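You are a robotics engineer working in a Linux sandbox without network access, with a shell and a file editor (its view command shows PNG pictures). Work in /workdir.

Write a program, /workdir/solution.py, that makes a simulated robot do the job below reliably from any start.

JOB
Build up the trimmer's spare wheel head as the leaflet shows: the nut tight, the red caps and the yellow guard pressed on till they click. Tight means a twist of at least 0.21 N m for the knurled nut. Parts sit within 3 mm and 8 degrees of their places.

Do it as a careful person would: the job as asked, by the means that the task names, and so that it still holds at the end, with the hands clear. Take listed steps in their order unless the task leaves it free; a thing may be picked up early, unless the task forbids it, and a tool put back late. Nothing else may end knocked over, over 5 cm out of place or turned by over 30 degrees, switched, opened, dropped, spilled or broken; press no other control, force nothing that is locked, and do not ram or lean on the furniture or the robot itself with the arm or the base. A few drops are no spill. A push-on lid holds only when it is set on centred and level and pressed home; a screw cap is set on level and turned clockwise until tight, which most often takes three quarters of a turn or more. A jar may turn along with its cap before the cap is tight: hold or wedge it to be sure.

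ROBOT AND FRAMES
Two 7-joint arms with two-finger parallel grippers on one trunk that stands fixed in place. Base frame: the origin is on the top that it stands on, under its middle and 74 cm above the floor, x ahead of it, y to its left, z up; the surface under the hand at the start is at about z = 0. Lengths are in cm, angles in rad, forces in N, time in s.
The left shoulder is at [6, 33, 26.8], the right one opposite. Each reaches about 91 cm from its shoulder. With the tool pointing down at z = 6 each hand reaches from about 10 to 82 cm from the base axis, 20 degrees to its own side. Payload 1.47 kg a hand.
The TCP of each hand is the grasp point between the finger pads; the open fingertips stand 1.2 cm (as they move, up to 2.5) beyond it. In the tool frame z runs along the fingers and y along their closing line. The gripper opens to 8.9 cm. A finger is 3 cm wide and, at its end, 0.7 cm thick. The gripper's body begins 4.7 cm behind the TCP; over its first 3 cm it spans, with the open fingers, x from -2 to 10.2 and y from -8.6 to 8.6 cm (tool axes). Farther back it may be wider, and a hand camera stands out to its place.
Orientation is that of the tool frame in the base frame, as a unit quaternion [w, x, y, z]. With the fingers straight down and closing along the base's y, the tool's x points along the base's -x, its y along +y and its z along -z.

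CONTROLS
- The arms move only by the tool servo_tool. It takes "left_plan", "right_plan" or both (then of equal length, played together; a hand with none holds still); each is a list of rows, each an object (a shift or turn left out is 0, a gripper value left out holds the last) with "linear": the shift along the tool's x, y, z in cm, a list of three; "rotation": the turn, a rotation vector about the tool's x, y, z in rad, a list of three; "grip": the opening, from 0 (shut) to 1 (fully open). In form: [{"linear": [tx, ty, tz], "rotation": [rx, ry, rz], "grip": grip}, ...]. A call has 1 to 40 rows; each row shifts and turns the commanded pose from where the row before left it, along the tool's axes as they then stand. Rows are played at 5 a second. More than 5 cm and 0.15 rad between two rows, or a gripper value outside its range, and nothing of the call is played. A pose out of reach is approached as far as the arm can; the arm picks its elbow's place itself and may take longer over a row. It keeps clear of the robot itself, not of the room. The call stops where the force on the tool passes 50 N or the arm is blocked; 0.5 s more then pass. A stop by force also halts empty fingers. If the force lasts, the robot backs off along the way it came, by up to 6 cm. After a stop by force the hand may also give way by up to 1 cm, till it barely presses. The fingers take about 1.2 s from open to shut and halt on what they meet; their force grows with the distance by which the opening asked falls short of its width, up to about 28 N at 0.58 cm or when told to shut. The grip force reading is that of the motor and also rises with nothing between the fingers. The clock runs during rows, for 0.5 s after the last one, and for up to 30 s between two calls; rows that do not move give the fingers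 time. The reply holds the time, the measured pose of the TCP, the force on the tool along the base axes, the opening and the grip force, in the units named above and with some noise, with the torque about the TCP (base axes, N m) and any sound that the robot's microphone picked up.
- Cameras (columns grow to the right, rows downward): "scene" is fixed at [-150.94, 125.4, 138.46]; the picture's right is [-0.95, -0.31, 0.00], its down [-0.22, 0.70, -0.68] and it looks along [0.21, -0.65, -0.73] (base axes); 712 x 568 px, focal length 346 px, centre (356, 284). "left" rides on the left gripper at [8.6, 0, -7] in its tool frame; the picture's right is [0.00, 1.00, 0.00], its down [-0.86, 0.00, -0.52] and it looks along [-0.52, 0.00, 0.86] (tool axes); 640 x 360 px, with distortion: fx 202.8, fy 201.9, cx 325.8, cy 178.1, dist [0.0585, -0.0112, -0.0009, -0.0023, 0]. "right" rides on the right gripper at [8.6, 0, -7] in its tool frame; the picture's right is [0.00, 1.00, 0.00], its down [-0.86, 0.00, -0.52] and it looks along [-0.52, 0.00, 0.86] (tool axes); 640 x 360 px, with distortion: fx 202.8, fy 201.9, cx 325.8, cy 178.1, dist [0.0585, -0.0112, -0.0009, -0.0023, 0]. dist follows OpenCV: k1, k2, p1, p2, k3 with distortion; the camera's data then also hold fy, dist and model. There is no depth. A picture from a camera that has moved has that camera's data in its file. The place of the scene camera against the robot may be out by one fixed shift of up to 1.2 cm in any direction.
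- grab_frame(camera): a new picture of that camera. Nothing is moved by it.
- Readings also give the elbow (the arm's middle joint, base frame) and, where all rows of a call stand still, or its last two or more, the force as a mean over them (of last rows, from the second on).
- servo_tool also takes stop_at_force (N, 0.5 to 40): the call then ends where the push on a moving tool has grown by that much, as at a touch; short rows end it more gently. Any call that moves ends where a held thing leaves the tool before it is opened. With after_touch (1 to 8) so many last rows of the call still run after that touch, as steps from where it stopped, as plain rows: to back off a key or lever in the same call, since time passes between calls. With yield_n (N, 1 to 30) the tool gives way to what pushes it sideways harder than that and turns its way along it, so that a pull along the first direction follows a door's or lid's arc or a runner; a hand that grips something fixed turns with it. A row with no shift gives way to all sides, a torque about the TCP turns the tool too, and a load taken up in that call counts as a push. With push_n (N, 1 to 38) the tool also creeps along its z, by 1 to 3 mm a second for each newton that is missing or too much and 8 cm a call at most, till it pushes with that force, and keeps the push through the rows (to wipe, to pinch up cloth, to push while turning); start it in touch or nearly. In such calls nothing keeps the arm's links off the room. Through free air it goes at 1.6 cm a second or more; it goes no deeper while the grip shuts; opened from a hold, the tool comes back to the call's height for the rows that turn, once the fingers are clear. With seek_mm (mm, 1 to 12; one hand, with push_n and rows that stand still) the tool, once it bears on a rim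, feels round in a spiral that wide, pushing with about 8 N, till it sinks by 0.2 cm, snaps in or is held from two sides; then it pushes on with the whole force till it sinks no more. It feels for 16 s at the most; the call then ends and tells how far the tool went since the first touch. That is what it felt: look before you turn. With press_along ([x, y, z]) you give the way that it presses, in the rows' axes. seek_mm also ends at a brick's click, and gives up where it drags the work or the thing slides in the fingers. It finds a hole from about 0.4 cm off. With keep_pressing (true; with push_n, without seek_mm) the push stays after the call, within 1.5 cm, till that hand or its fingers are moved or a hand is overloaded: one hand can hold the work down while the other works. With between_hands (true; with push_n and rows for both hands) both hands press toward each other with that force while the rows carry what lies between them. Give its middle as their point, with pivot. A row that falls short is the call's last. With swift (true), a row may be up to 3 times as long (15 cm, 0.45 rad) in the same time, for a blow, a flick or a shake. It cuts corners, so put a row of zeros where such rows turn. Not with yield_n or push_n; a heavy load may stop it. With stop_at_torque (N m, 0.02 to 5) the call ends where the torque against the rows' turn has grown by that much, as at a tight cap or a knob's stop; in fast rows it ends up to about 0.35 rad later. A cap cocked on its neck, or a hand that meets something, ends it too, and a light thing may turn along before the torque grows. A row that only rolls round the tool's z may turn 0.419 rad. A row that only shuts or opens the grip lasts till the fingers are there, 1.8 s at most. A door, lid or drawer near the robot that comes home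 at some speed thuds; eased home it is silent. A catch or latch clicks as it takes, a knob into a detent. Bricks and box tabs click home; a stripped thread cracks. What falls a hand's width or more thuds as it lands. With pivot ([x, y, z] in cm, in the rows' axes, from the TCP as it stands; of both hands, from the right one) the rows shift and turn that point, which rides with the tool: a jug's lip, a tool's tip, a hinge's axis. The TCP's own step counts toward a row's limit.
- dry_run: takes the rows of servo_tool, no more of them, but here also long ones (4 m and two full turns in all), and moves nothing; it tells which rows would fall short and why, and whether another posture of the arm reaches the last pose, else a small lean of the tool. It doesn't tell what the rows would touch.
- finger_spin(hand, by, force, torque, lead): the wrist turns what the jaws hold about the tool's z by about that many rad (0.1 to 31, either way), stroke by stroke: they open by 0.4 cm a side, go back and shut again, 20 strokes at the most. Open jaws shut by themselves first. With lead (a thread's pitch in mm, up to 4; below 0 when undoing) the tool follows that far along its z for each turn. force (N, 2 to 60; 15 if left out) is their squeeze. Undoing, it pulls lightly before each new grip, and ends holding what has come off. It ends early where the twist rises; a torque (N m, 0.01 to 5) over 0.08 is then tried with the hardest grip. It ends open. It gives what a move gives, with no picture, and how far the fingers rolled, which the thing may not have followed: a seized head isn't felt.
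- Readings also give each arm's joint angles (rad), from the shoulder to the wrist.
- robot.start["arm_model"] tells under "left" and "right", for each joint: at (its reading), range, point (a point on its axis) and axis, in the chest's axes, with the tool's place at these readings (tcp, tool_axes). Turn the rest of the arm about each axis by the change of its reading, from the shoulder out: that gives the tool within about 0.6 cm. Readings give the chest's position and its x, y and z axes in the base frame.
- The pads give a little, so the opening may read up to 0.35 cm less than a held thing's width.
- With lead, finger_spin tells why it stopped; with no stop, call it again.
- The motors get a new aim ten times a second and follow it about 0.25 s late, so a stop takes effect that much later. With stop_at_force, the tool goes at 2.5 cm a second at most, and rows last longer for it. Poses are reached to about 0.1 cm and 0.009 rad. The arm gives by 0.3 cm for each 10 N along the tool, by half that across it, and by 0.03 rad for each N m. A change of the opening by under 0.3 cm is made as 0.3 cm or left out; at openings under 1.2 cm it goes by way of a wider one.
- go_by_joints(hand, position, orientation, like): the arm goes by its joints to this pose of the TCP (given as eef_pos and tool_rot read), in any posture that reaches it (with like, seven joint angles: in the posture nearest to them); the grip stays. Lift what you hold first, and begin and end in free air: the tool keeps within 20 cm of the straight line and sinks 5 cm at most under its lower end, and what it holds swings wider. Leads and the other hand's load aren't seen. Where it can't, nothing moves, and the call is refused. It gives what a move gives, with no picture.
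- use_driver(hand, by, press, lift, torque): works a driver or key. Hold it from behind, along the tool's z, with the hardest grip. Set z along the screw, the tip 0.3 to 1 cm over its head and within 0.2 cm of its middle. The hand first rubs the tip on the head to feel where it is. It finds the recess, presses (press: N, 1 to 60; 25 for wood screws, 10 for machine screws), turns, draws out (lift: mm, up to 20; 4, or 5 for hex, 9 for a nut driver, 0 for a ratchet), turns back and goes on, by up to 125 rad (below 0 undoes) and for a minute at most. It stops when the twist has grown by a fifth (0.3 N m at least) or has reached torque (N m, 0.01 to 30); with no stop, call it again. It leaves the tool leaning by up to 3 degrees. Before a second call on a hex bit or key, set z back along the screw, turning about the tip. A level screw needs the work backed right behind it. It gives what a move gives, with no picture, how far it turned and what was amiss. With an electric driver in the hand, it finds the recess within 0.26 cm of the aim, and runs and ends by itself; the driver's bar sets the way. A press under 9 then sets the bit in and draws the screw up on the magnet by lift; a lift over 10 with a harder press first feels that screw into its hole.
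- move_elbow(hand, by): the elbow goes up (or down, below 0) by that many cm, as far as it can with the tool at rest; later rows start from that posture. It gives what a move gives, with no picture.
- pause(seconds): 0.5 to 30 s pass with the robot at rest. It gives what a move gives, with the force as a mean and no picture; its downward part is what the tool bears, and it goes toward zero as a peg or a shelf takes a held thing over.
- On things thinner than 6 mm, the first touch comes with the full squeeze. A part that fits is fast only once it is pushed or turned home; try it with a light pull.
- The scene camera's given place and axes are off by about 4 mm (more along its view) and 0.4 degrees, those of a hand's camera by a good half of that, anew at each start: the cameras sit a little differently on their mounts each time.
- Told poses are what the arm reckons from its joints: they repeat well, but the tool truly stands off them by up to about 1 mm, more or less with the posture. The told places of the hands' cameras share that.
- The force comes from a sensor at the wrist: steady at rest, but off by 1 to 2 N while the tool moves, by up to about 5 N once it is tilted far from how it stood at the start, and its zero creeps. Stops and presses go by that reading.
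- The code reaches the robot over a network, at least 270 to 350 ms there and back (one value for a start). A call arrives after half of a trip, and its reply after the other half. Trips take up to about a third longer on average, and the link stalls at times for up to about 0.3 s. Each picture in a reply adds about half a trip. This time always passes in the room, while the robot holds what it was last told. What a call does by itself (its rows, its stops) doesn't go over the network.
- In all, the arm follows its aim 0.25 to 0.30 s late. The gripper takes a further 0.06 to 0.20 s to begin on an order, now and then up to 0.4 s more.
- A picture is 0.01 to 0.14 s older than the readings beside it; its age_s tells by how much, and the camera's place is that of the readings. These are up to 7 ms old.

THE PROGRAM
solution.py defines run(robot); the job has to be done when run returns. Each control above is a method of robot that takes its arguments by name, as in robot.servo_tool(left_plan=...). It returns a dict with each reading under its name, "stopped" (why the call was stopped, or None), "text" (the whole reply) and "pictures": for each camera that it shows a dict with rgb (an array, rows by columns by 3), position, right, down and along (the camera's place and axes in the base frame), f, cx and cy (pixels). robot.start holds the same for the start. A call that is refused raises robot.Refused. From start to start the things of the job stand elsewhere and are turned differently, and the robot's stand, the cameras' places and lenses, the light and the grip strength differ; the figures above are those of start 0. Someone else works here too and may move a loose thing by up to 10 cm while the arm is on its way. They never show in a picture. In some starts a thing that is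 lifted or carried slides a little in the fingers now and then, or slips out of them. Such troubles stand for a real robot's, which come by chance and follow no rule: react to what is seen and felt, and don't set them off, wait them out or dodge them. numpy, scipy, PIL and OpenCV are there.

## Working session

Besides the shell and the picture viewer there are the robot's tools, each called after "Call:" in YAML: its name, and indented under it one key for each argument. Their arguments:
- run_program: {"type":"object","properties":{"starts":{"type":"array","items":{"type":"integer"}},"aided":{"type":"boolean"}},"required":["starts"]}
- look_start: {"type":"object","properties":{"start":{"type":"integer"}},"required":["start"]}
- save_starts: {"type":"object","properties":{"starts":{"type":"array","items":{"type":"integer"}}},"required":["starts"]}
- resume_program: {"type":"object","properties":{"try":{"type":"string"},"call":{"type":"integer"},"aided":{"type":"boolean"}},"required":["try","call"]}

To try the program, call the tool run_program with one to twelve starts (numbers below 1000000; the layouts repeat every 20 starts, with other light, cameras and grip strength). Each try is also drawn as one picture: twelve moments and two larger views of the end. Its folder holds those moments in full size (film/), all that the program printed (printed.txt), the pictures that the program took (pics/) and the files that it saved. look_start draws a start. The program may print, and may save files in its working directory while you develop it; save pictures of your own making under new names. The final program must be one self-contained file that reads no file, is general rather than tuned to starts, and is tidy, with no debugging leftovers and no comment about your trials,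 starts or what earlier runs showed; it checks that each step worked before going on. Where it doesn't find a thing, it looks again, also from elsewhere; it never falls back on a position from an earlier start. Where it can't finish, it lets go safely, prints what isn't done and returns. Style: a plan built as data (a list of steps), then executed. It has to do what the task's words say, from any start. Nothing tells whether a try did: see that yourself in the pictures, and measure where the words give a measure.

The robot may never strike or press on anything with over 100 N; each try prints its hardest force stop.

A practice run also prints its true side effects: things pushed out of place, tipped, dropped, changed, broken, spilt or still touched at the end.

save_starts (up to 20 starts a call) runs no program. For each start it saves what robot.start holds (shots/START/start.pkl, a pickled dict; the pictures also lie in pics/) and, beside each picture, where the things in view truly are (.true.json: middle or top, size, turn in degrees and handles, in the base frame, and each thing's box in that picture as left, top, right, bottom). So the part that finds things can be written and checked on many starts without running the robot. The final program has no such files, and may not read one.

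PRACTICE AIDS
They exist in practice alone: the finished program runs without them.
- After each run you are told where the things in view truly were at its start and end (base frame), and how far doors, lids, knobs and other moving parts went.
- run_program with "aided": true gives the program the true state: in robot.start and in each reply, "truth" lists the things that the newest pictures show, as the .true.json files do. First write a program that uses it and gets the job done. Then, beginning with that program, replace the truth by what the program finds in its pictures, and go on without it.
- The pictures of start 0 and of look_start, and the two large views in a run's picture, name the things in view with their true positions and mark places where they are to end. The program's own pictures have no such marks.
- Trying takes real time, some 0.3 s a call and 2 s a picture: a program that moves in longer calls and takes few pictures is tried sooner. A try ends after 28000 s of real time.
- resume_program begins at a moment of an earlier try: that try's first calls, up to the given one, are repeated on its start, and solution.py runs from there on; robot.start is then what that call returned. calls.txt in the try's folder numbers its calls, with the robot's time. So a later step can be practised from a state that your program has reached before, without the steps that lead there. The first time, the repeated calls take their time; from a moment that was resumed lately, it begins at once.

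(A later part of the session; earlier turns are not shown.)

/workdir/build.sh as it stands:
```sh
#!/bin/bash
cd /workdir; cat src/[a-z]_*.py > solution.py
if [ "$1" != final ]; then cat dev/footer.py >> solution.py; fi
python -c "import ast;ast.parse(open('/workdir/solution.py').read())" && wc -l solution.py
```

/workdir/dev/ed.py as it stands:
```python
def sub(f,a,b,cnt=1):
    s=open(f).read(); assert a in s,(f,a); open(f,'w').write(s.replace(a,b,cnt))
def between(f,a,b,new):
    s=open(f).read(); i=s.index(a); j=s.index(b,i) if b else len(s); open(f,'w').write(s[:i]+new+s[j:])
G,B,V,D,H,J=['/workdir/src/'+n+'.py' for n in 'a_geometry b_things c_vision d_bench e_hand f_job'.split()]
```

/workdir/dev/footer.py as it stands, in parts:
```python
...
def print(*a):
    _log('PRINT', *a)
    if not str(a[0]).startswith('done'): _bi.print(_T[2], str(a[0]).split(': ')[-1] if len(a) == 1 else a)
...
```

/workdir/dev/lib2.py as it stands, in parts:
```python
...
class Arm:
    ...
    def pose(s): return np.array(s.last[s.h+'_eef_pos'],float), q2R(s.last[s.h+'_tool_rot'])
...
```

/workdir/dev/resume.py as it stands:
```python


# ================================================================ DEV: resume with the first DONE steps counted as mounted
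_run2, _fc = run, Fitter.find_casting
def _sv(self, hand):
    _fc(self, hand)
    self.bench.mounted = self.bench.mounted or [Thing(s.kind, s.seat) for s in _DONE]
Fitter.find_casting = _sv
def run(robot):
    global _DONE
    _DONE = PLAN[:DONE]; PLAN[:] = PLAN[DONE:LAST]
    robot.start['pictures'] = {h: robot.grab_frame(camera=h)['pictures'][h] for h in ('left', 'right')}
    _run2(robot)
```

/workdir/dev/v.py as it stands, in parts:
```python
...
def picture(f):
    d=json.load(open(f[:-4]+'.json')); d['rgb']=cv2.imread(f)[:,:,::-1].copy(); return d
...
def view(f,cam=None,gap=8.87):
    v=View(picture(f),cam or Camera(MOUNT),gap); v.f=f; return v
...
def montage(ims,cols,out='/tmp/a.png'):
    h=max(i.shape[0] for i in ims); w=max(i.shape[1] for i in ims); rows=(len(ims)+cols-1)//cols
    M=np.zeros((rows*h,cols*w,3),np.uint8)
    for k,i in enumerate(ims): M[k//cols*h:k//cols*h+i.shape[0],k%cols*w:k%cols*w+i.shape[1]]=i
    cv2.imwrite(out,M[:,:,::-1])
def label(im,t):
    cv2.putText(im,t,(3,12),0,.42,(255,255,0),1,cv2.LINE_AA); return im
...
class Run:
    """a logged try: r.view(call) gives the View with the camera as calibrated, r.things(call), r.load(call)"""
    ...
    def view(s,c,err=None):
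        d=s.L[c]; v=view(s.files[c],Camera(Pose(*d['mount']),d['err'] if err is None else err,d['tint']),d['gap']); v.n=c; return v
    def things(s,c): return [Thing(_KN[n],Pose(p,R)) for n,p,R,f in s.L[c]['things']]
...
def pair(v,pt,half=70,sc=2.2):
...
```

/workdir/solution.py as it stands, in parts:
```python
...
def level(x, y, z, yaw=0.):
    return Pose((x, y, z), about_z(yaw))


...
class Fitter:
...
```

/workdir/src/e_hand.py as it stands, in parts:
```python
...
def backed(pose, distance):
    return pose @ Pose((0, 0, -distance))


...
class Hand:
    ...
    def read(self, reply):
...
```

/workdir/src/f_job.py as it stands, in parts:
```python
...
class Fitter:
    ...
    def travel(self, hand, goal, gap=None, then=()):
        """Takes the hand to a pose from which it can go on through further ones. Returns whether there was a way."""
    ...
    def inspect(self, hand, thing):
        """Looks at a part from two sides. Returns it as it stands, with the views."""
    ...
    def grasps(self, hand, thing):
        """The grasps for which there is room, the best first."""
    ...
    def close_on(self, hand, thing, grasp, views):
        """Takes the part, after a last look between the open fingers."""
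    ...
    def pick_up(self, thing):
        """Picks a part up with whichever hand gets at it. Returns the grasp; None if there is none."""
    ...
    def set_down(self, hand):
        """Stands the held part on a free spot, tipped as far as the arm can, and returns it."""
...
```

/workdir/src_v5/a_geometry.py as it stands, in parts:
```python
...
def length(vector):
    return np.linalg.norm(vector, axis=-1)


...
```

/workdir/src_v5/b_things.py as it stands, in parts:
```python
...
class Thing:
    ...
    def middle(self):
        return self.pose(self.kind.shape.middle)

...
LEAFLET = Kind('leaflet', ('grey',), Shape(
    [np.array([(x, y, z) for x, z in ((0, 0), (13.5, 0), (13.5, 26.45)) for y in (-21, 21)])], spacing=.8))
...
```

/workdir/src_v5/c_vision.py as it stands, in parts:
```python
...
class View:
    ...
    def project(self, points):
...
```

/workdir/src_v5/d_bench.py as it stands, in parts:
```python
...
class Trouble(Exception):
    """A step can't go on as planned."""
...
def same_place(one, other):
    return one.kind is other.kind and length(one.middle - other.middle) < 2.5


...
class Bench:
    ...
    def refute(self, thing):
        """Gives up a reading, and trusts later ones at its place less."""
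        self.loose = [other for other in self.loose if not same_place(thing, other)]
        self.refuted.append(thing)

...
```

```bash
cd /workdir && grep -E "> inspect|PRINT|> make_room|> set_down" runs/031_start174/log.txt | sed -E 's/ +/ /g' | cut -c1-130 | head -50
```

```text
[ 42 68.3] > inspect [left <flanged bush [21.302 28.009 0.9 ] y-0.1 t0.0 s0.66>]
[ 73 123.1] PRINT done: bush on the left spindle
[ 96 158.4] > inspect [right <flanged bush [ 38.88 -37.061 0.9 ] y-12.6 t0.0 s0.52>]
[120 207.0] PRINT done: bush on the right spindle
[120 207.0] > inspect [left <dust shield [34.54 21.172 1.083] y95.1 t8.7 s0.71>]
[128 218.7] > inspect [right <dust shield [34.54 21.172 1.083] y95.1 t8.7 s0.71>]
[137 237.1] PRINT dust shield over the bushes, lip at the back: no dust shield was where it had been seen
[197 339.6] > inspect [left <dust shield [34.366 20.703 0.873] y96.0 t15.2 s0.42>]
[203 348.3] > inspect [right <dust shield [34.366 20.703 0.873] y96.0 t15.2 s0.42>]
[211 371.1] PRINT dust shield over the bushes, lip at the back: no dust shield was where it had been seen
[270 474.3] > inspect [left <dust shield [34.361 20.683 0.848] y95.4 t16.4 s0.25>]
[276 482.6] > inspect [right <dust shield [34.361 20.683 0.848] y95.4 t16.4 s0.25>]
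[284 505.5] > make_room [<dust shield [34.361 20.683 0.848] y95.4 t16.4 s0.25>]
[284 505.5] > inspect [left <knurled nut [36.679 17.63 2.28 ] y8.7 t90.0 s0.38>]
[293 524.8] PRINT dust shield over the bushes, lip at the back: no knurled nut was where it had been seen
[294 528.9] > inspect [left <dust shield [34.499 21.042 1.389] y94.9 t12.2 s0.51>]
[300 534.5] > inspect [right <dust shield [34.499 21.042 1.389] y94.9 t12.2 s0.51>]
[308 552.2] > make_room [<dust shield [34.499 21.042 1.389] y94.9 t12.2 s0.51>]
[308 552.2] > inspect [left <finger guard [35.736 27.758 0.9 ] y177.7 t0.0 s0.73>]
[323 585.6] > set_down [left]
[329 596.7] > inspect [left <dust shield [34.499 21.042 1.389] y94.9 t12.2 s0.51>]
[356 643.9] PRINT done: dust shield over the bushes, lip at the back
[356 643.9] > inspect [right <feed wheel [ 31.072 -37.631 0.9 ] y1.1 t0.0 s0.78>]
[384 690.2] PRINT done: feed wheel on the left bush
[384 690.2] > inspect [right <pinch wheel [ 36.268 -25.5 0.9 ] y-11.9 t0.0 s0.82>]
[408 733.6] PRINT done: pinch wheel on the right bush
[408 733.6] > inspect [left <spindle cap [28.046 26.032 0.9 ] y-7.3 t0.0 s0.81>]
[443 790.3] PRINT done: red cap pressed on the left spindle
[443 790.3] > inspect [right <spindle cap [ 27.293 -32.549 0.9 ] y-0.8 t0.0 s0.72>]
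[457 808.9] PRINT red cap pressed on the right spindle: the spindle cap was not between the fingers
[458 811.3] > inspect [right <spindle cap [ 27.348 -32.54 0.978] y-14.4 t0.7 s0.68>]
[495 864.7] PRINT done: red cap pressed on the right spindle
[495 864.7] > inspect [left <edge guide [25.277 20.353 0.9 ] y5.5 t0.0 s0.86>]
[522 911.5] PRINT done: edge guide on stud and dowel, point to the wheels
[522 911.5] > inspect [right <knurled nut [ 26.453 -25.499 0.9 ] y10.8 t0.0 s0.70>]
[550 1102.8] PRINT done: knurled nut tight on the stud
[550 1102.8] > inspect [left <finger guard [33.99 39.963 0. ] y-166.1 t0.0 s1.00>]
[580 1162.8] PRINT done: yellow guard pressed on the rear pins
[584 1167.0] PRINT done: the finished head looked over
```

```bash
cd /workdir && grep -E "< inspect|< close_on|dry" runs/031_start174/log.txt | sed -E 's/ +/ /g' | cut -c1-170 | sed -n 3,16p; grep -E "inspect|make_room|set_down" runs/030_start154/log.txt | sed -E 's/ +/ /g' | cut -c1-130 | sed -n 5,16p; cat > /tmp/g.py <<'E'
exec(open('/workdir/dev/v.py').read())
r=Run(31,174)
cs=[c for c in r.calls if 120<c<=137]+[c for c in r.calls if 197<c<=203]
print(cs)
ims=[]
for c in cs[:6]:
    ims+=pair(r.view(c),(34.5,21.3,2),85,1.45)
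montage(ims,6)
E
python /tmp/g.py
```

```text
[102 169.4] < inspect [<flanged bush [ 38.624 -36.803 0.948] y-5.1 t0.1 s0.63> [v99 v102]] cpu2.6 
[109 183.3] < close_on None cpu0.1 
[128 218.7] < inspect [<dust shield [34.5 21.187 1.368] y95.0 t10.9 s0.63> [v125 v128]] cpu4.4 
[203 348.3] < inspect [<dust shield [34.464 21.186 1.559] y95.6 t11.1 s0.55> [v200 v203]] cpu2.1 
[276 482.6] < inspect [<dust shield [34.494 21.184 1.461] y94.7 t10.5 s0.64> [v273 v276]] cpu3.6 
[284 505.5] < inspect [<dust shield [34.499 21.042 1.389] y94.9 t12.2 s0.51> [v281 v284]] cpu3.6 
[300 534.5] < inspect [<dust shield [34.491 21.186 1.376] y94.8 t11.3 s0.61> [v297 v300]] cpu4.0 
[308 552.2] < inspect [<dust shield [34.491 21.017 1.45 ] y95.5 t12.3 s0.50> [v305 v308]] cpu3.7 
[316 568.5] < inspect [<finger guard [35.767 27.895 0.895] y177.5 t0.2 s0.77> [v313 v316]] cpu5.1 
[323 585.6] < close_on None cpu0.1 
[336 605.0] < inspect [<dust shield [34.507 21.163 1.463] y94.7 t12.1 s0.65> [v333 v336]] cpu3.6 
[343 619.3] < close_on None cpu0.1 
[364 655.1] < inspect [<feed wheel [ 30.991 -37.863 0.879] y1.7 t0.1 s0.66> [v361 v364]] cpu0.7 
[371 666.8] < close_on None cpu0.1 
[ 97 170.3] > inspect [left <dust shield [35.281 20.931 0.967] y95.8 t8.5 s0.61>]
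[103 177.6] < inspect [<dust shield [34.483 21.023 1.375] y94.6 t12.8 s0.66> [v100 v103]] cpu5.1 
[103 177.6] > inspect [right <dust shield [35.281 20.931 0.967] y95.8 t8.5 s0.61>]
[111 198.7] < inspect [<dust shield [34.558 20.944 1.865] y95.3 t15.4 s0.56> [v108 v111]] cpu4.2 
[111 198.7] > make_room [<dust shield [35.281 20.931 0.967] y95.8 t8.5 s0.61>]
[111 198.7] > inspect [left <dust shield [34.558 20.944 1.865] y95.3 t15.4 s0.56>]
[120 216.9] < inspect [<dust shield [34.581 21.062 1.459] y94.9 t12.2 s0.65> [v117 v120]] cpu5.0 
[120 216.9] > inspect [right <dust shield [34.558 20.944 1.865] y95.3 t15.4 s0.56>]
[128 234.5] < inspect [<dust shield [34.466 21.205 1.528] y95.0 t11.2 s0.56> [v125 v128]] cpu4.6 
[128 234.5] > inspect [left <finger guard [35.755 27.863 0.9 ] y177.6 t0.0 s0.92>]
[136 250.9] < inspect [<finger guard [35.88 27.767 0.915] y177.6 t0.3 s0.77> [v133 v136]] cpu6.3 
[143 268.9] > set_down [left]
[125, 128, 134, 137, 200, 203]
```

View /tmp/a.png

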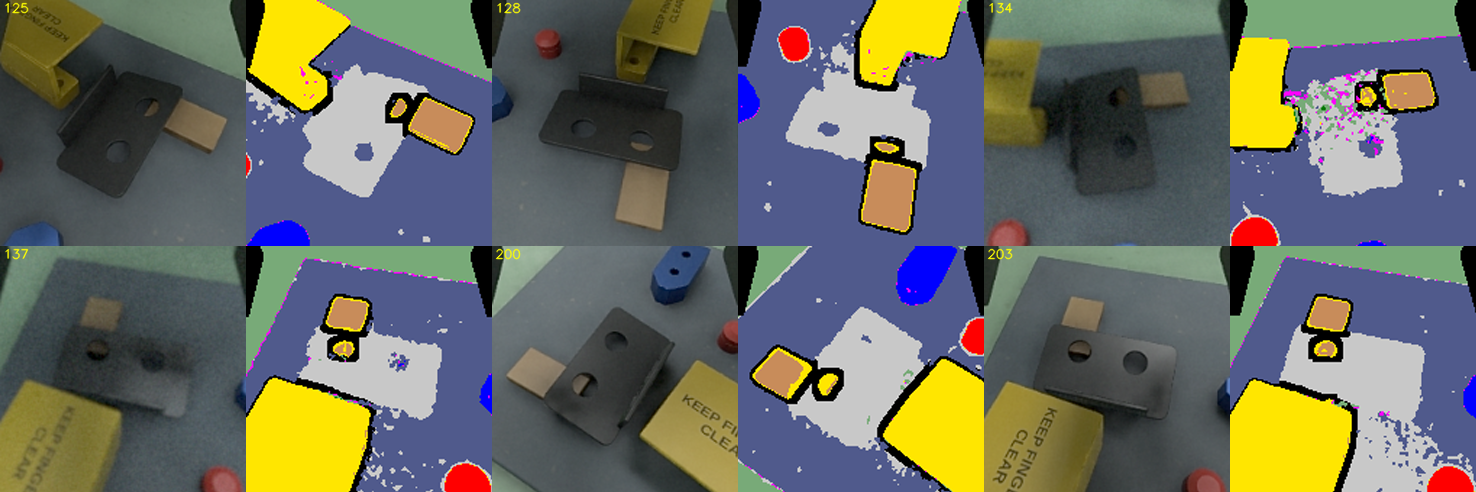

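```bash
cd /workdir && rm -rf src_v6 && cp -r src src_v6 && cat > /tmp/e.py <<'E'
exec(open('/workdir/dev/ed.py').read())
between(J,"        for hand in sorted(self.hands, key=lambda hand: (hand.failures","        self.bench.refute(thing)\n        raise Trouble(f'the {thing.kind.name} can",'''        found = None
        for hand in sorted(self.hands, key=lambda hand: (hand.failures, length(thing.middle[:2] - hand.shoulder))):
            if not found or self.grasps(hand, found):
                found, views = self.inspect(hand, found or thing)
                for grasp in self.grasps(hand, found) if found else []:
                    if self.travel(hand, backed(grasp.pose, 5), grasp.gap, then=[grasp.pose]):
                        self.close_on(hand, found, grasp, views)
                        return grasp
        return None

    def make_room(self, thing):
        """Moves aside the nearest well seen part that hems in this one."""
        neighbours = [other for other in self.bench.loose
                      if other.kind.grip and .7 < length(other.middle - thing.middle) < 9 and not same_place(other, thing)]
        for other in sorted(neighbours, key=lambda other: (other.score < .5, length(other.middle - thing.middle))):
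            if self.pick_up(other):
                return self.set_down(self.at_work)
''')
E
python /tmp/e.py && ./build.sh && diff -r src src_v6
```

```text
1774 solution.py
diff -r src/f_job.py src_v6/f_job.py
288d287
<         found = None
290,295c289,293
<             if not found or self.grasps(hand, found):
<                 found, views = self.inspect(hand, found or thing)
<                 for grasp in self.grasps(hand, found) if found else []:
<                     if self.travel(hand, backed(grasp.pose, 5), grasp.gap, then=[grasp.pose]):
<                         self.close_on(hand, found, grasp, views)
<                         return grasp
---
>             found, views = self.inspect(hand, thing)
>             for grasp in self.grasps(hand, found) if found else []:
>                 if self.travel(hand, backed(grasp.pose, 5), grasp.gap, then=[grasp.pose]):
>                     self.close_on(hand, found, grasp, views)
>                     return grasp
299,302c297,299
<         """Moves aside the nearest well seen part that hems in this one."""
<         neighbours = [other for other in self.bench.loose
<                       if other.kind.grip and .7 < length(other.middle - thing.middle) < 9 and not same_place(other, thing)]
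<         for other in sorted(neighbours, key=lambda other: (other.score < .5, length(other.middle - thing.middle))):
---
>         """Moves aside the nearest part that hems in this one."""
>         neighbours = [other for other in self.bench.loose if other.kind.grip and .7 < length(other.middle - thing.middle) < 9]
>         for other in sorted(neighbours, key=lambda other: length(other.middle - thing.middle)):
```

Call:
run_program:
  starts: [178,179,180,181,182,183,184,185,191,194,214,234]

```text
start 178: the program ran to its end; ended at 743 s after 359 calls; force stops 0; side effects: none; picture: runs/032_start178/film.png
truly, at the start (base frame, cm): flanged bush middle [40.8, 34.3, 0.8], turned 58.0 degrees; flanged bush middle [22.9, -33.1, 1.9], turned -96.0 degrees; dust shield middle [33.0, 24.4, 2.6], turned -87.0 degrees; spare feed wheel middle [20.3, -25.9, 1.5], turned 173.0 degrees; spare pinch wheel middle [32.5, -20.5, 1.5], turned -90.0 degrees; edge guide middle [25.3, 28.4, 1.7], turned -148.0 degrees; spindle cap middle [26.2, -27.3, 1.7], turned 154.0 degrees; knurled nut middle [33.6, -26.3, 1.7], turned 84.0 degrees; finger guard middle [31.4, 35.1, 3.1], turned -87.0 degrees; wheel head leaflet middle [53.4, 4.4, 13.3], turned -87.0 degrees; wheel board middle [27.0, -26.5, 0.5], turned -90.0 degrees; head casting middle [28.0, 2.0, 3.7], turned -90.0 degrees; guard board middle [27.0, 28.7, 0.8], turned -87.0 degrees
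truly, at the end (base frame, cm): dust shield middle [28.7, 1.8, 6.0], turned -90.0 degrees; spare feed wheel middle [28.0, 3.5, 5.9], turned 60.0 degrees; spare pinch wheel middle [28.0, 0.1, 5.9], turned -29.0 degrees; edge guide middle [23.4, 1.5, 5.4], turned -90.0 degrees; spindle cap middle [28.0, 0.0, 7.4], turned 170.0 degrees; spindle cap middle [28.0, 3.5, 7.4], turned -172.0 degrees; knurled nut middle [22.2, 1.4, 7.0], turned 82.0 degrees; finger guard middle [31.2, 2.0, 6.8], turned -90.0 degrees; head casting middle [28.0, 2.0, 3.7], turned -90.0 degrees; wheel board middle [27.0, -26.5, 0.5], turned -90.0 degrees; wheel head leaflet middle [53.4, 4.4, 13.3], turned -87.0 degrees; guard board middle [27.0, 28.7, 0.8], turned -87.0 degrees
end at call 359 time 743.2 cpu 39

start 179: the program ran to its end; ended at 763 s after 371 calls; force stops 0; side effects: none; picture: runs/032_start179/film.png
truly, at the start (base frame, cm): flanged bush middle [19.6, 15.2, 1.0], turned -87.0 degrees; flanged bush middle [25.2, -26.5, 1.9], turned -83.0 degrees; dust shield middle [37.9, 30.4, 2.6], turned 125.0 degrees; spare feed wheel middle [37.7, -25.4, 1.5], turned 10.0 degrees; spare pinch wheel middle [32.5, -19.1, 1.5], turned -78.0 degrees; edge guide middle [25.2, 34.4, 1.7], turned 35.0 degrees; spindle cap middle [25.8, -16.1, 1.7], turned -99.0 degrees; spindle cap middle [30.8, 33.6, 1.7], turned -77.0 degrees; knurled nut middle [37.3, -19.2, 1.7], turned 8.0 degrees; finger guard middle [33.8, 42.0, 3.1], turned -117.0 degrees; wheel head leaflet middle [57.4, 10.6, 13.3], turned -91.0 degrees; head casting middle [33.0, 7.0, 3.7], turned -90.0 degrees; wheel board middle [31.2, -24.0, 0.5], turned -99.0 degrees; guard board middle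 [32.0, 35.8, 0.8], turned -100.0 degrees
truly, at the end (base frame, cm): dust shield middle [33.7, 6.7, 6.0], turned -90.0 degrees; spare feed wheel middle [33.1, 8.5, 5.9], turned -107.0 degrees; spare pinch wheel middle [33.0, 5.0, 5.9], turned -17.0 degrees; edge guide middle [28.4, 6.5, 5.4], turned -90.0 degrees; spindle cap middle [33.0, 5.0, 7.4], turned -129.0 degrees; spindle cap middle [33.0, 8.4, 7.4], turned -105.0 degrees; knurled nut middle [27.2, 6.4, 7.0], turned -10.0 degrees; finger guard middle [36.2, 7.0, 6.8], turned -90.0 degrees; head casting middle [33.0, 7.0, 3.7], turned -90.0 degrees; wheel head leaflet middle [57.4, 10.6, 13.3], turned -91.0 degrees; wheel board middle [31.2, -24.0, 0.5], turned -99.0 degrees; guard board middle [32.0, 35.8, 0.8], turned -100.0 degrees
end at call 371 time 763.0 cpu 38

start 180: the program ran to its end; ended at 710 s after 328 calls; force stops 0; side effects: none; picture: runs/032_start180/film.png
truly, at the start (base frame, cm): flanged bush middle [36.7, -26.3, 1.9], turned -84.0 degrees; dust shield middle [35.9, 30.3, 2.6], turned 82.0 degrees; spare feed wheel middle [36.1, -20.1, 1.5], turned -166.0 degrees; spare pinch wheel middle [36.3, -14.9, 1.5], turned -94.0 degrees; edge guide middle [28.5, 29.9, 1.7], turned 104.0 degrees; spindle cap middle [27.5, -15.3, 1.7], turned -151.0 degrees; spindle cap middle [28.5, 38.7, 1.7], turned 148.0 degrees; knurled nut middle [29.9, -20.0, 1.7], turned -94.0 degrees; finger guard middle [35.1, 42.3, 3.1], turned -92.0 degrees; head casting middle [33.0, 7.0, 3.7], turned -90.0 degrees; wheel head leaflet middle [59.8, 8.2, 13.3], turned -91.0 degrees; wheel board middle [30.3, -20.5, 0.5], turned -94.0 degrees; guard board middle [30.2, 36.3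, 0.8], turned -92.0 degrees
truly, at the end (base frame, cm): dust shield middle [33.7, 6.7, 6.0], turned -90.0 degrees; spare feed wheel middle [33.0, 8.5, 5.9], turned 105.0 degrees; spare pinch wheel middle [33.0, 5.0, 5.9], turned -44.0 degrees; edge guide middle [28.4, 6.4, 5.4], turned -90.0 degrees; spindle cap middle [33.0, 8.5, 7.4], turned -61.0 degrees; spindle cap middle [33.0, 5.0, 7.4], turned 93.0 degrees; knurled nut middle [27.2, 6.4, 7.0], turned -109.0 degrees; finger guard middle [36.2, 7.0, 6.8], turned -90.0 degrees; head casting middle [33.0, 7.0, 3.7], turned -90.0 degrees; wheel head leaflet middle [59.8, 8.2, 13.3], turned -91.0 degrees; wheel board middle [30.3, -20.5, 0.5], turned -94.0 degrees; guard board middle [30.2, 36.3, 0.8], turned -92.0 degrees
end at call 328 time 709.7 cpu 33

start 181: the program ran to its end; ended at 763 s after 358 calls; force stops 0; side effects: none; picture: runs/032_start181/film.png
truly, at the start (base frame, cm): flanged bush middle [24.6, 30.7, 1.9], turned 156.0 degrees; flanged bush middle [35.3, -38.2, 1.9], turned -92.0 degrees; dust shield middle [25.8, 18.7, 1.9], turned -86.0 degrees; spare feed wheel middle [34.6, -32.7, 1.5], turned -112.0 degrees; spare pinch wheel middle [29.4, -26.5, 1.5], turned -82.0 degrees; edge guide middle [30.1, 31.9, 1.7], turned 89.0 degrees; spindle cap middle [27.5, -37.2, 1.7], turned -172.0 degrees; spindle cap middle [32.8, 22.1, 1.7], turned 10.0 degrees; knurled nut middle [26.1, -31.8, 1.7], turned 72.0 degrees; finger guard middle [36.5, 29.7, 3.1], turned 95.0 degrees; wheel head leaflet middle [56.9, 1.7, 13.3], turned -95.0 degrees; wheel board middle [29.6, -31.4, 0.5], turned -92.0 degrees; head casting middle [33.0, -3.0, 3.7], turned -90.0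 degrees; guard board middle [32.0, 25.5, 0.8], turned -90.0 degrees
truly, at the end (base frame, cm): dust shield middle [33.8, -3.2, 6.0], turned -89.0 degrees; spare feed wheel middle [33.1, -1.5, 5.9], turned -169.0 degrees; spare pinch wheel middle [33.0, -4.9, 5.9], turned 113.0 degrees; edge guide middle [28.4, -3.6, 5.4], turned -90.0 degrees; spindle cap middle [33.0, -5.0, 7.4], turned -127.0 degrees; spindle cap middle [33.0, -1.5, 7.4], turned 17.0 degrees; knurled nut middle [27.2, -3.6, 7.0], turned -6.0 degrees; finger guard middle [36.2, -3.0, 6.8], turned -90.0 degrees; head casting middle [33.0, -3.0, 3.7], turned -90.0 degrees; wheel board middle [29.6, -31.4, 0.5], turned -92.0 degrees; wheel head leaflet middle [56.9, 1.7, 13.3], turned -95.0 degrees; guard board middle [32.0, 25.5, 0.8], turned -90.0 degrees
end at call 358 time 762.4 cpu 37

start 182: the program ran to its end; ended at 776 s after 374 calls; force stops 0; side effects: none; picture: runs/032_start182/film.png
truly, at the start (base frame, cm): flanged bush middle [40.2, 29.6, 1.0], turned -80.0 degrees; flanged bush middle [26.3, -11.0, 1.9], turned -173.0 degrees; dust shield middle [28.4, 38.4, 2.3], turned -178.0 degrees; spare feed wheel middle [20.7, -23.2, 1.5], turned 122.0 degrees; spare pinch wheel middle [31.8, -10.1, 1.5], turned -85.0 degrees; edge guide middle [20.8, 37.3, 1.7], turned 31.0 degrees; spindle cap middle [27.7, -23.0, 1.7], turned 99.0 degrees; spindle cap middle [24.5, 45.5, 1.7], turned -126.0 degrees; knurled nut middle [30.4, -14.9, 1.7], turned -158.0 degrees; finger guard middle [31.7, 46.7, 3.1], turned -90.0 degrees; wheel board middle [26.9, -16.6, 0.5], turned -85.0 degrees; wheel head leaflet middle [53.0, 7.2, 13.3], turned -89.0 degrees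; guard board middle [27.0, 40.5, 0.8], turned -90.0 degrees; head casting middle [28.0, 12.0, 3.7], turned -90.0 degrees
truly, at the end (base frame, cm): dust shield middle [28.7, 11.7, 6.0], turned -90.0 degrees; spare feed wheel middle [28.1, 13.4, 5.9], turned 27.0 degrees; spare pinch wheel middle [28.0, 10.0, 5.9], turned -75.0 degrees; edge guide middle [23.3, 11.5, 5.4], turned -91.0 degrees; spindle cap middle [28.0, 10.0, 7.4], turned 129.0 degrees; spindle cap middle [28.0, 13.5, 7.4], turned 143.0 degrees; knurled nut middle [22.2, 11.4, 7.0], turned -96.0 degrees; finger guard middle [31.2, 12.0, 6.8], turned -90.0 degrees; head casting middle [28.0, 12.0, 3.7], turned -90.0 degrees; wheel head leaflet middle [53.0, 7.2, 13.3], turned -89.0 degrees; guard board middle [27.0, 40.5, 0.8], turned -90.0 degrees; wheel board middle [26.9, -16.6, 0.5], turned -85.0 degrees
302 the right hand can't hold its place
end at call 374 time 775.8 cpu 36

start 183: the program ran to its end; ended at 768 s after 381 calls; force stops 0; side effects: none; picture: runs/032_start183/film.png
truly, at the start (base frame, cm): flanged bush middle [11.6, 9.7, 1.0], turned -102.0 degrees; flanged bush middle [20.3, -33.4, 1.9], turned 145.0 degrees; dust shield middle [33.0, 26.9, 2.6], turned -88.0 degrees; spare feed wheel middle [20.3, -23.7, 1.5], turned -4.0 degrees; spare pinch wheel middle [32.9, -21.8, 1.5], turned 8.0 degrees; edge guide middle [21.3, 29.5, 1.7], turned -88.0 degrees; spindle cap middle [24.3, -30.3, 1.7], turned -10.0 degrees; spindle cap middle [23.8, 34.7, 1.7], turned -112.0 degrees; knurled nut middle [25.3, -22.5, 1.7], turned 168.0 degrees; finger guard middle [29.2, 37.1, 3.1], turned -177.0 degrees; wheel head leaflet middle [53.5,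 -1.3, 13.3], turned -90.0 degrees; wheel board middle [27.0, -26.5, 0.5], turned -90.0 degrees; head casting middle [28.0, 2.0, 3.7], turned -90.0 degrees; guard board middle [27.1, 31.2, 0.8], turned -88.0 degrees
truly, at the end (base frame, cm): dust shield middle [28.7, 1.8, 6.0], turned -90.0 degrees; spare feed wheel middle [28.0, 3.5, 5.9], turned -22.0 degrees; spare pinch wheel middle [27.9, 0.0, 5.9], turned 69.0 degrees; edge guide middle [23.4, 1.5, 5.4], turned -90.0 degrees; spindle cap middle [28.0, 3.5, 7.4], turned 35.0 degrees; spindle cap middle [28.0, 0.0, 7.4], turned 144.0 degrees; knurled nut middle [22.2, 1.4, 7.0], turned 164.0 degrees; finger guard middle [31.2, 2.0, 6.8], turned -90.0 degrees; head casting middle [28.0, 2.0, 3.7], turned -90.0 degrees; wheel board middle [27.0, -26.5, 0.5], turned -90.0 degrees; wheel head leaflet middle [53.5, -1.3, 13.3], turned -90.0 degrees; guard board middle [27.1, 31.2, 0.8], turned -88.0 degrees
163 the feed wheel slipped out of the fingers
end at call 381 time 767.5 cpu 36

start 184: the program ran to its end; ended at 822 s after 401 calls; force stops 0; side effects: none; picture: runs/032_start184/film.png
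truly, at the start (base frame, cm): flanged bush middle [44.3, 17.9, 1.0], turned 20.0 degrees; flanged bush middle [34.5, -17.3, 1.9], turned -135.0 degrees; dust shield middle [39.2, 28.8, 2.6], turned 29.0 degrees; spare feed wheel middle [31.4, -27.2, 1.5], turned 57.0 degrees; spare pinch wheel middle [30.0, -14.5, 1.5], turned -92.0 degrees; edge guide middle [25.3, 30.5, 1.7], turned -178.0 degrees; spindle cap middle [37.5, -26.6, 1.7], turned 162.0 degrees; spindle cap middle [31.3, 32.4, 1.7], turned 48.0 degrees; knurled nut middle [25.4, -20.7, 1.7], turned 156.0 degrees; finger guard middle [33.4, 40.7, 3.1], turned 116.0 degrees; head casting middle [33.0, 7.0, 3.7], turned -90.0 degrees; wheel head leaflet middle [59.2, 11.0, 13.3], turned -90.0 degrees; wheel board middle [30.8, -20.3, 0.5], turned -93.0 degrees; guard board middle [32.0, 35.5, 0.8], turned -90.0 degrees
truly, at the end (base frame, cm): dust shield middle [33.7, 6.7, 6.0], turned -90.0 degrees; spare feed wheel middle [33.0, 8.5, 5.9], turned -52.0 degrees; spare pinch wheel middle [33.0, 5.0, 5.9], turned -36.0 degrees; edge guide middle [28.3, 6.4, 5.4], turned -90.0 degrees; spindle cap middle [33.0, 8.4, 7.4], turned 158.0 degrees; spindle cap middle [33.0, 5.0, 7.4], turned -1.0 degrees; knurled nut middle [27.2, 6.4, 7.0], turned -121.0 degrees; finger guard middle [36.2, 7.0, 6.8], turned -90.0 degrees; head casting middle [33.0, 7.0, 3.7], turned -90.0 degrees; wheel head leaflet middle [59.2, 11.0, 13.3], turned -90.0 degrees; wheel board middle [30.8, -20.3, 0.5], turned -93.0 degrees; guard board middle [32.0, 35.5, 0.8], turned -90.0 degrees
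285 the knurled nut slipped out of the fingers
end at call 401 time 821.8 cpu 40

start 185: the program ran to its end; ended at 745 s after 352 calls; force stops 0; side effects: none; picture: runs/032_start185/film.png
truly, at the start (base frame, cm): flanged bush middle [32.0, -40.6, 1.9], turned -150.0 degrees; dust shield middle [38.1, 16.6, 2.6], turned 174.0 degrees; spare feed wheel middle [26.5, -41.1, 1.5], turned -96.0 degrees; spare pinch wheel middle [37.0, -37.4, 1.5], turned -105.0 degrees; spindle cap middle [26.3, -36.8, 1.7], turned -179.0 degrees; knurled nut middle [26.1, -32.2, 1.7], turned 47.0 degrees; finger guard middle [35.5, 28.3, 3.1], turned 149.0 degrees; wheel head leaflet middle [58.3, -1.4, 13.3], turned -89.0 degrees; head casting middle [33.0, -8.0, 3.7], turned -90.0 degrees; wheel board middle [31.6, -35.6, 0.5], turned -96.0 degrees; guard board middle [32.0, 20.5, 0.8], turned -90.0 degrees
truly, at the end (base frame, cm): dust shield middle [33.7, -8.1, 6.0], turned -90.0 degrees; spare feed wheel middle [33.0, -6.5, 5.9], turned 175.0 degrees; spare pinch wheel middle [33.0, -9.9, 5.9], turned -17.0 degrees; edge guide middle [28.4, -8.5, 5.4], turned -90.0 degrees; spindle cap middle [33.0, -10.0, 7.4], turned -147.0 degrees; spindle cap middle [33.0, -6.6, 7.4], turned 72.0 degrees; knurled nut middle [27.2, -8.6, 7.0], turned 134.0 degrees; finger guard middle [36.2, -8.0, 6.8], turned -90.0 degrees; head casting middle [33.0, -8.0, 3.7], turned -90.0 degrees; wheel board middle [31.6, -35.6, 0.5], turned -96.0 degrees; wheel head leaflet middle [58.3, -1.4, 13.3], turned -89.0 degrees; guard board middle [32.0, 20.5, 0.8], turned -90.0 degrees
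end at call 352 time 744.4 cpu 38

start 191: the program ran to its end; ended at 806 s after 398 calls; force stops 0; side effects: none; picture: runs/032_start191/film.png
truly, at the start (base frame, cm): flanged bush middle [34.2, 14.1, 1.0], turned 26.0 degrees; flanged bush middle [28.4, -28.3, 1.9], turned 90.0 degrees; dust shield middle [31.5, 26.8, 2.6], turned -93.0 degrees; spare feed wheel middle [22.5, -32.5, 1.5], turned -90.0 degrees; spare pinch wheel middle [33.3, -25.8, 1.5], turned -178.0 degrees; edge guide middle [24.4, 33.4, 1.7], turned 18.0 degrees; knurled nut middle [21.2, -26.3, 1.7], turned 162.0 degrees; finger guard middle [30.6, 37.3, 3.1], turned 85.0 degrees; wheel head leaflet middle [53.0, 4.2, 13.3], turned -84.0 degrees; wheel board middle [27.0, -26.5, 0.5], turned -90.0 degrees; head casting middle [28.0, 2.0, 3.7], turned -90.0 degrees; guard board middle [26.0, 31.7, 0.8], turned -93.0 degrees
truly, at the end (base frame, cm): dust shield middle [28.7, 1.8, 6.0], turned -91.0 degrees; spare feed wheel middle [28.0, 3.5, 5.9], turned -155.0 degrees; spare pinch wheel middle [28.0, 0.1, 5.9], turned -89.0 degrees; edge guide middle [23.4, 1.4, 5.4], turned -90.0 degrees; spindle cap middle [28.0, 0.0, 7.4], turned -165.0 degrees; spindle cap middle [28.0, 3.5, 7.4], turned -79.0 degrees; knurled nut middle [22.2, 1.4, 7.0], turned 71.0 degrees; finger guard middle [31.2, 2.0, 6.8], turned -90.0 degrees; head casting middle [28.0, 2.0, 3.7], turned -90.0 degrees; wheel head leaflet middle [53.0, 4.2, 13.3], turned -84.0 degrees; wheel board middle [27.0, -26.5, 0.5], turned -90.0 degrees; guard board middle [26.0, 31.7, 0.8], turned -93.0 degrees
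144 the feed wheel was not between the fingers
end at call 398 time 805.8 cpu 38

start 194: the program ran to its end; ended at 823 s after 387 calls; force stops 0; side effects: none; picture: runs/032_start194/film.png
truly, at the start (base frame, cm): flanged bush middle [38.6, -36.7, 1.9], turned -85.0 degrees; dust shield middle [34.5, 21.3, 2.4], turned 5.0 degrees; spare feed wheel middle [31.0, -37.7, 1.5], turned -32.0 degrees; spare pinch wheel middle [36.2, -25.6, 1.5], turned -159.0 degrees; edge guide middle [25.3, 20.3, 1.7], turned -85.0 degrees; spindle cap middle [27.3, -32.4, 1.7], turned 49.0 degrees; knurled nut middle [26.4, -25.4, 1.7], turned 171.0 degrees; finger guard middle [35.8, 27.8, 3.1], turned 88.0 degrees; wheel head leaflet middle [58.3, -4.4, 13.3], turned -89.0 degrees; wheel board middle [32.1, -30.7, 0.5], turned -85.0 degrees; guard board middle [31.0, 22.3, 0.8], turned -85.0 degrees; head casting middle [33.0, -3.0, 3.7], turned -90.0 degrees
truly, at the end (base frame, cm): dust shield middle [33.7, -3.3, 6.0], turned -90.0 degrees; spare feed wheel middle [33.0, -1.6, 5.9], turned -94.0 degrees; spare pinch wheel middle [33.0, -5.1, 5.9], turned -103.0 degrees; edge guide middle [28.4, -3.6, 5.4], turned -91.0 degrees; spindle cap middle [33.0, -1.5, 7.4], turned 174.0 degrees; spindle cap middle [33.0, -5.0, 7.4], turned 4.0 degrees; knurled nut middle [27.2, -3.6, 7.0], turned 155.0 degrees; finger guard middle [36.2, -3.0, 6.8], turned -90.0 degrees; head casting middle [33.0, -3.0, 3.7], turned -90.0 degrees; wheel board middle [32.1, -30.7, 0.5], turned -85.0 degrees; wheel head leaflet middle [58.3, -4.4, 13.3], turned -89.0 degrees; guard board middle [31.0, 22.3, 0.8], turned -85.0 degrees
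343 the finger guard slid in the fingers
end at call 387 time 823.2 cpu 54

start 214: the program ran to its end; ended at 853 s after 439 calls; force stops 0; side effects: none; picture: runs/032_start214/film.png
truly, at the start (base frame, cm): flanged bush middle [38.6, -36.7, 1.9], turned -85.0 degrees; dust shield middle [34.5, 21.3, 2.4], turned 5.0 degrees; spare feed wheel middle [31.0, -37.7, 1.5], turned -32.0 degrees; spare pinch wheel middle [36.2, -25.6, 1.5], turned -159.0 degrees; edge guide middle [25.3, 20.3, 1.7], turned -85.0 degrees; spindle cap middle [27.3, -32.4, 1.7], turned 49.0 degrees; spindle cap middle [28.1, 25.9, 1.7], turned 20.0 degrees; knurled nut middle [26.4, -25.4, 1.7], turned 171.0 degrees; finger guard middle [35.8, 27.8, 3.1], turned 88.0 degrees; head casting middle [33.0, -3.0, 3.7], turned -90.0 degrees; guard board middle [31.0, 22.3, 0.8], turned -85.0 degrees; wheel head leaflet middle [58.3, -4.4, 13.3], turned -89.0 degrees; wheel board middle [32.1, -30.7, 0.5], turned -85.0 degrees
truly, at the end (base frame, cm): dust shield middle [33.7, -3.2, 6.0], turned -90.0 degrees; spare feed wheel middle [33.0, -1.5, 5.9], turned -128.0 degrees; spare pinch wheel middle [33.0, -5.0, 5.9], turned -98.0 degrees; edge guide middle [28.3, -3.6, 5.4], turned -90.0 degrees; spindle cap middle [33.0, -1.5, 7.4], turned 52.0 degrees; spindle cap middle [33.0, -5.0, 7.4], turned 6.0 degrees; knurled nut middle [27.2, -3.6, 7.0], turned 145.0 degrees; finger guard middle [36.2, -3.0, 6.8], turned -90.0 degrees; head casting middle [33.0, -3.0, 3.7], turned -90.0 degrees; wheel board middle [32.1, -30.7, 0.5], turned -85.0 degrees; wheel head leaflet middle [58.3, -4.4, 13.3], turned -89.0 degrees; guard board middle [31.0, 22.3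, 0.8], turned -85.0 degrees
57 the flanged bush slipped out of the fingers
172 the dust shield slid in the fingers
197 the dust shield slipped out of the fingers
end at call 439 time 852.5 cpu 54

start 234: the program ran to its end; ended at 798 s after 402 calls; force stops 0; side effects: none; picture: runs/032_start234/film.png
truly, at the start (base frame, cm): flanged bush middle [38.6, -36.7, 1.9], turned -85.0 degrees; dust shield middle [34.5, 21.3, 2.4], turned 5.0 degrees; spare feed wheel middle [31.0, -37.7, 1.5], turned -32.0 degrees; spare pinch wheel middle [36.2, -25.6, 1.5], turned -159.0 degrees; edge guide middle [25.3, 20.3, 1.7], turned -85.0 degrees; spindle cap middle [27.3, -32.4, 1.7], turned 49.0 degrees; knurled nut middle [26.4, -25.4, 1.7], turned 171.0 degrees; finger guard middle [35.8, 27.8, 3.1], turned 88.0 degrees; wheel head leaflet middle [58.3, -4.4, 13.3], turned -89.0 degrees; head casting middle [33.0, -3.0, 3.7], turned -90.0 degrees; guard board middle [31.0, 22.3, 0.8], turned -85.0 degrees; wheel board middle [32.1, -30.7, 0.5], turned -85.0 degrees
truly, at the end (base frame, cm): dust shield middle [33.7, -3.3, 6.0], turned -90.0 degrees; spare feed wheel middle [32.9, -1.5, 5.9], turned -18.0 degrees; spare pinch wheel middle [32.9, -5.0, 5.9], turned -159.0 degrees; edge guide middle [28.3, -3.5, 5.4], turned -89.0 degrees; spindle cap middle [33.0, -1.5, 7.4], turned 65.0 degrees; spindle cap middle [33.0, -5.0, 7.4], turned 12.0 degrees; knurled nut middle [27.2, -3.6, 7.0], turned 81.0 degrees; finger guard middle [36.2, -3.0, 6.8], turned -90.0 degrees; head casting middle [33.0, -3.0, 3.7], turned -90.0 degrees; wheel board middle [32.1, -30.7, 0.5], turned -85.0 degrees; wheel head leaflet middle [58.3,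 -4.4, 13.3], turned -89.0 degrees; guard board middle [31.0, 22.3, 0.8], turned -85.0 degrees
179 the right hand can't hold its place
end at call 402 time 797.6 cpu 50
```

```bash
cd /workdir && grep -h -o "heard: [^']*" runs/03[0-2]_start*/log.txt | sort | uniq -c; grep -h " finge " runs/032_start18[01]/log.txt | sed -E 's/.*j \[[^]]*\]//' | cut -c1-330; echo; grep -h "rose to the torque" runs/03[0-2]_start*/log.txt | grep -o -E "twist[^;']*" | sort | uniq -c | sort -rn | head -8
cat > /tmp/g.py <<'E'
exec(open('/workdir/dev/v.py').read())
ims=[]
for run,s in [(30,s) for s in range(154,166)]+[(31,s) for s in range(166,174)]:
    r=Run(run,s); v=r.view(r.calls[0]); L=[t for t in r.things(r.calls[1]) if t.kind is LEAFLET][0]
    u,w=np.meshgrid(np.linspace(21,-21,300),np.linspace(1,0,200))
    P=L.pose(np.stack([13.5*w,u,26.45*w],-1).reshape(-1,3))
    px=v.project(P).reshape(200,300,2).astype(np.float32)
    ims.append(label(cv2.remap(picture(v.f)['rgb'],px[...,0],px[...,1],cv2.INTER_CUBIC),str(s%20)))
montage(ims,5)
E
python /tmp/g.py
```

```text
    108 heard: snap
      2 heard: thud
 ['fingers rolled: 17.977', 'strokes: 7', ('M', [-0.01, 0.05, -0.01])]
 ['fingers rolled: 15.708', 'strokes: 6', ('M', [0.06, 0.05, -0.01])]
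 ['fingers rolled: 4.049', 'strokes: 4', 'stopped: the twist at the wrist rose to the torque asked for', ('M', [0.09, 0.07, -0.01])]
 ['fingers rolled: 18.326', 'strokes: 7', ('M', [0.06, 0.01, 0.01])]
 ['fingers rolled: 15.882', 'strokes: 6', ('M', [0.05, 0.03, 0.01])]
 ['fingers rolled: 2.932', 'strokes: 3', 'stopped: the twist at the wrist rose to the torque asked for', ('M', [0.06, 0.04, 0.0])]

     36 twist at the wrist rose to the torque asked for
```

View /tmp/a.png

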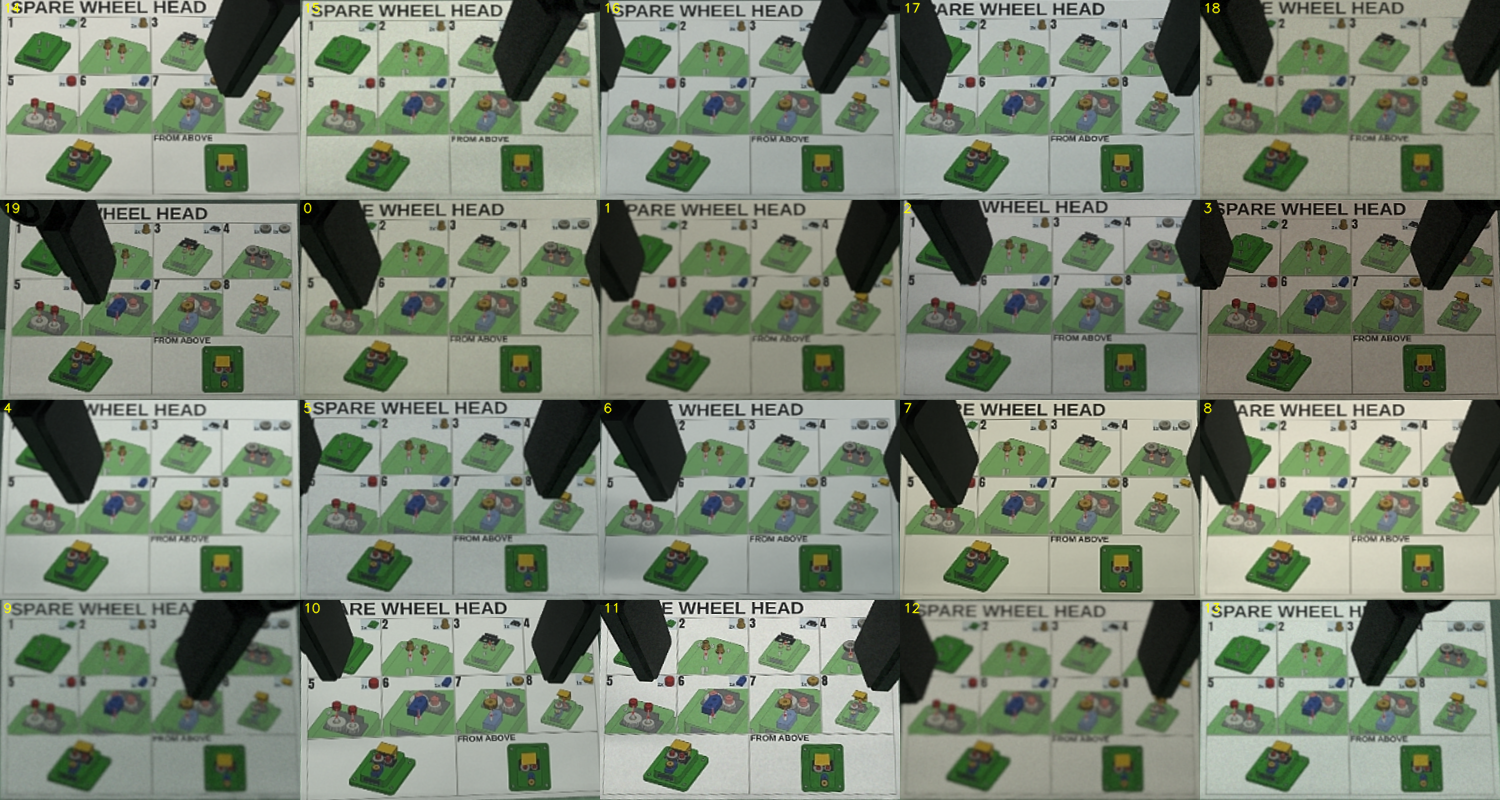

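```bash
cd /workdir && ./build.sh && cat dev/resume.py >> solution.py && cat >> solution.py <<'E'
DONE, LAST = 10, 10
_lo = Fitter.look_over
def _lo2(self):
    self.bench.casting.pose = self.bench.casting.pose @ level(.6, -1.1, 0, -5)
    _lo(self)
Fitter.look_over = _lo2
E
```

```text
1774 solution.py
```

Call:
resume_program:
  try: "030_start164"
  call: 406

```text
start 164: the program ran to its end; ended at 949 s after 61 calls; force stops 1, the hardest at 51 N; side effects: none; picture: runs/033_start164/film.png
truly, at the start (base frame, cm): flanged bush middle [44.3, 17.9, 1.0], turned 20.0 degrees; flanged bush middle [34.6, -17.2, 1.9], turned -135.0 degrees; dust shield middle [39.2, 28.8, 2.6], turned 29.0 degrees; spare feed wheel middle [31.4, -27.2, 1.5], turned 57.0 degrees; spare pinch wheel middle [30.0, -14.5, 1.5], turned -92.0 degrees; edge guide middle [25.3, 30.5, 1.7], turned -178.0 degrees; spindle cap middle [37.5, -26.6, 1.7], turned 162.0 degrees; spindle cap middle [31.3, 32.4, 1.7], turned 48.0 degrees; knurled nut middle [25.4, -20.7, 1.7], turned 156.0 degrees; finger guard middle [33.3, 40.7, 3.1], turned 116.0 degrees; head casting middle [33.0, 7.0, 3.7], turned -90.0 degrees; wheel board middle [30.8, -20.3, 0.5], turned -93.0 degrees; wheel head leaflet middle [59.2, 11.0, 13.3], turned -90.0 degrees; guard board middle [32.0, 35.5, 0.8], turned -90.0 degrees
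truly, at the end (base frame, cm): dust shield middle [33.2, 7.9, 6.0], turned -85.0 degrees; spare feed wheel middle [32.4, 9.6, 5.9], turned -36.0 degrees; spare pinch wheel middle [32.7, 6.2, 5.9], turned 71.0 degrees; edge guide middle [27.8, 7.1, 5.4], turned -85.0 degrees; spindle cap middle [32.6, 6.1, 7.4], turned 175.0 degrees; spindle cap middle [32.3, 9.6, 7.4], turned 55.0 degrees; knurled nut middle [26.7, 7.0, 7.0], turned 151.0 degrees; finger guard middle [35.6, 8.4, 6.8], turned -85.0 degrees; head casting middle [32.4, 8.1, 3.7], turned -85.0 degrees; guard board middle [32.0, 35.5, 0.8], turned -90.0 degrees; wheel head leaflet middle [59.2, 11.0, 13.3], turned -90.0 degrees; wheel board middle [30.8, -20.3, 0.5], turned -93.0 degrees
end at call 59 time 948.6 cpu 4
```

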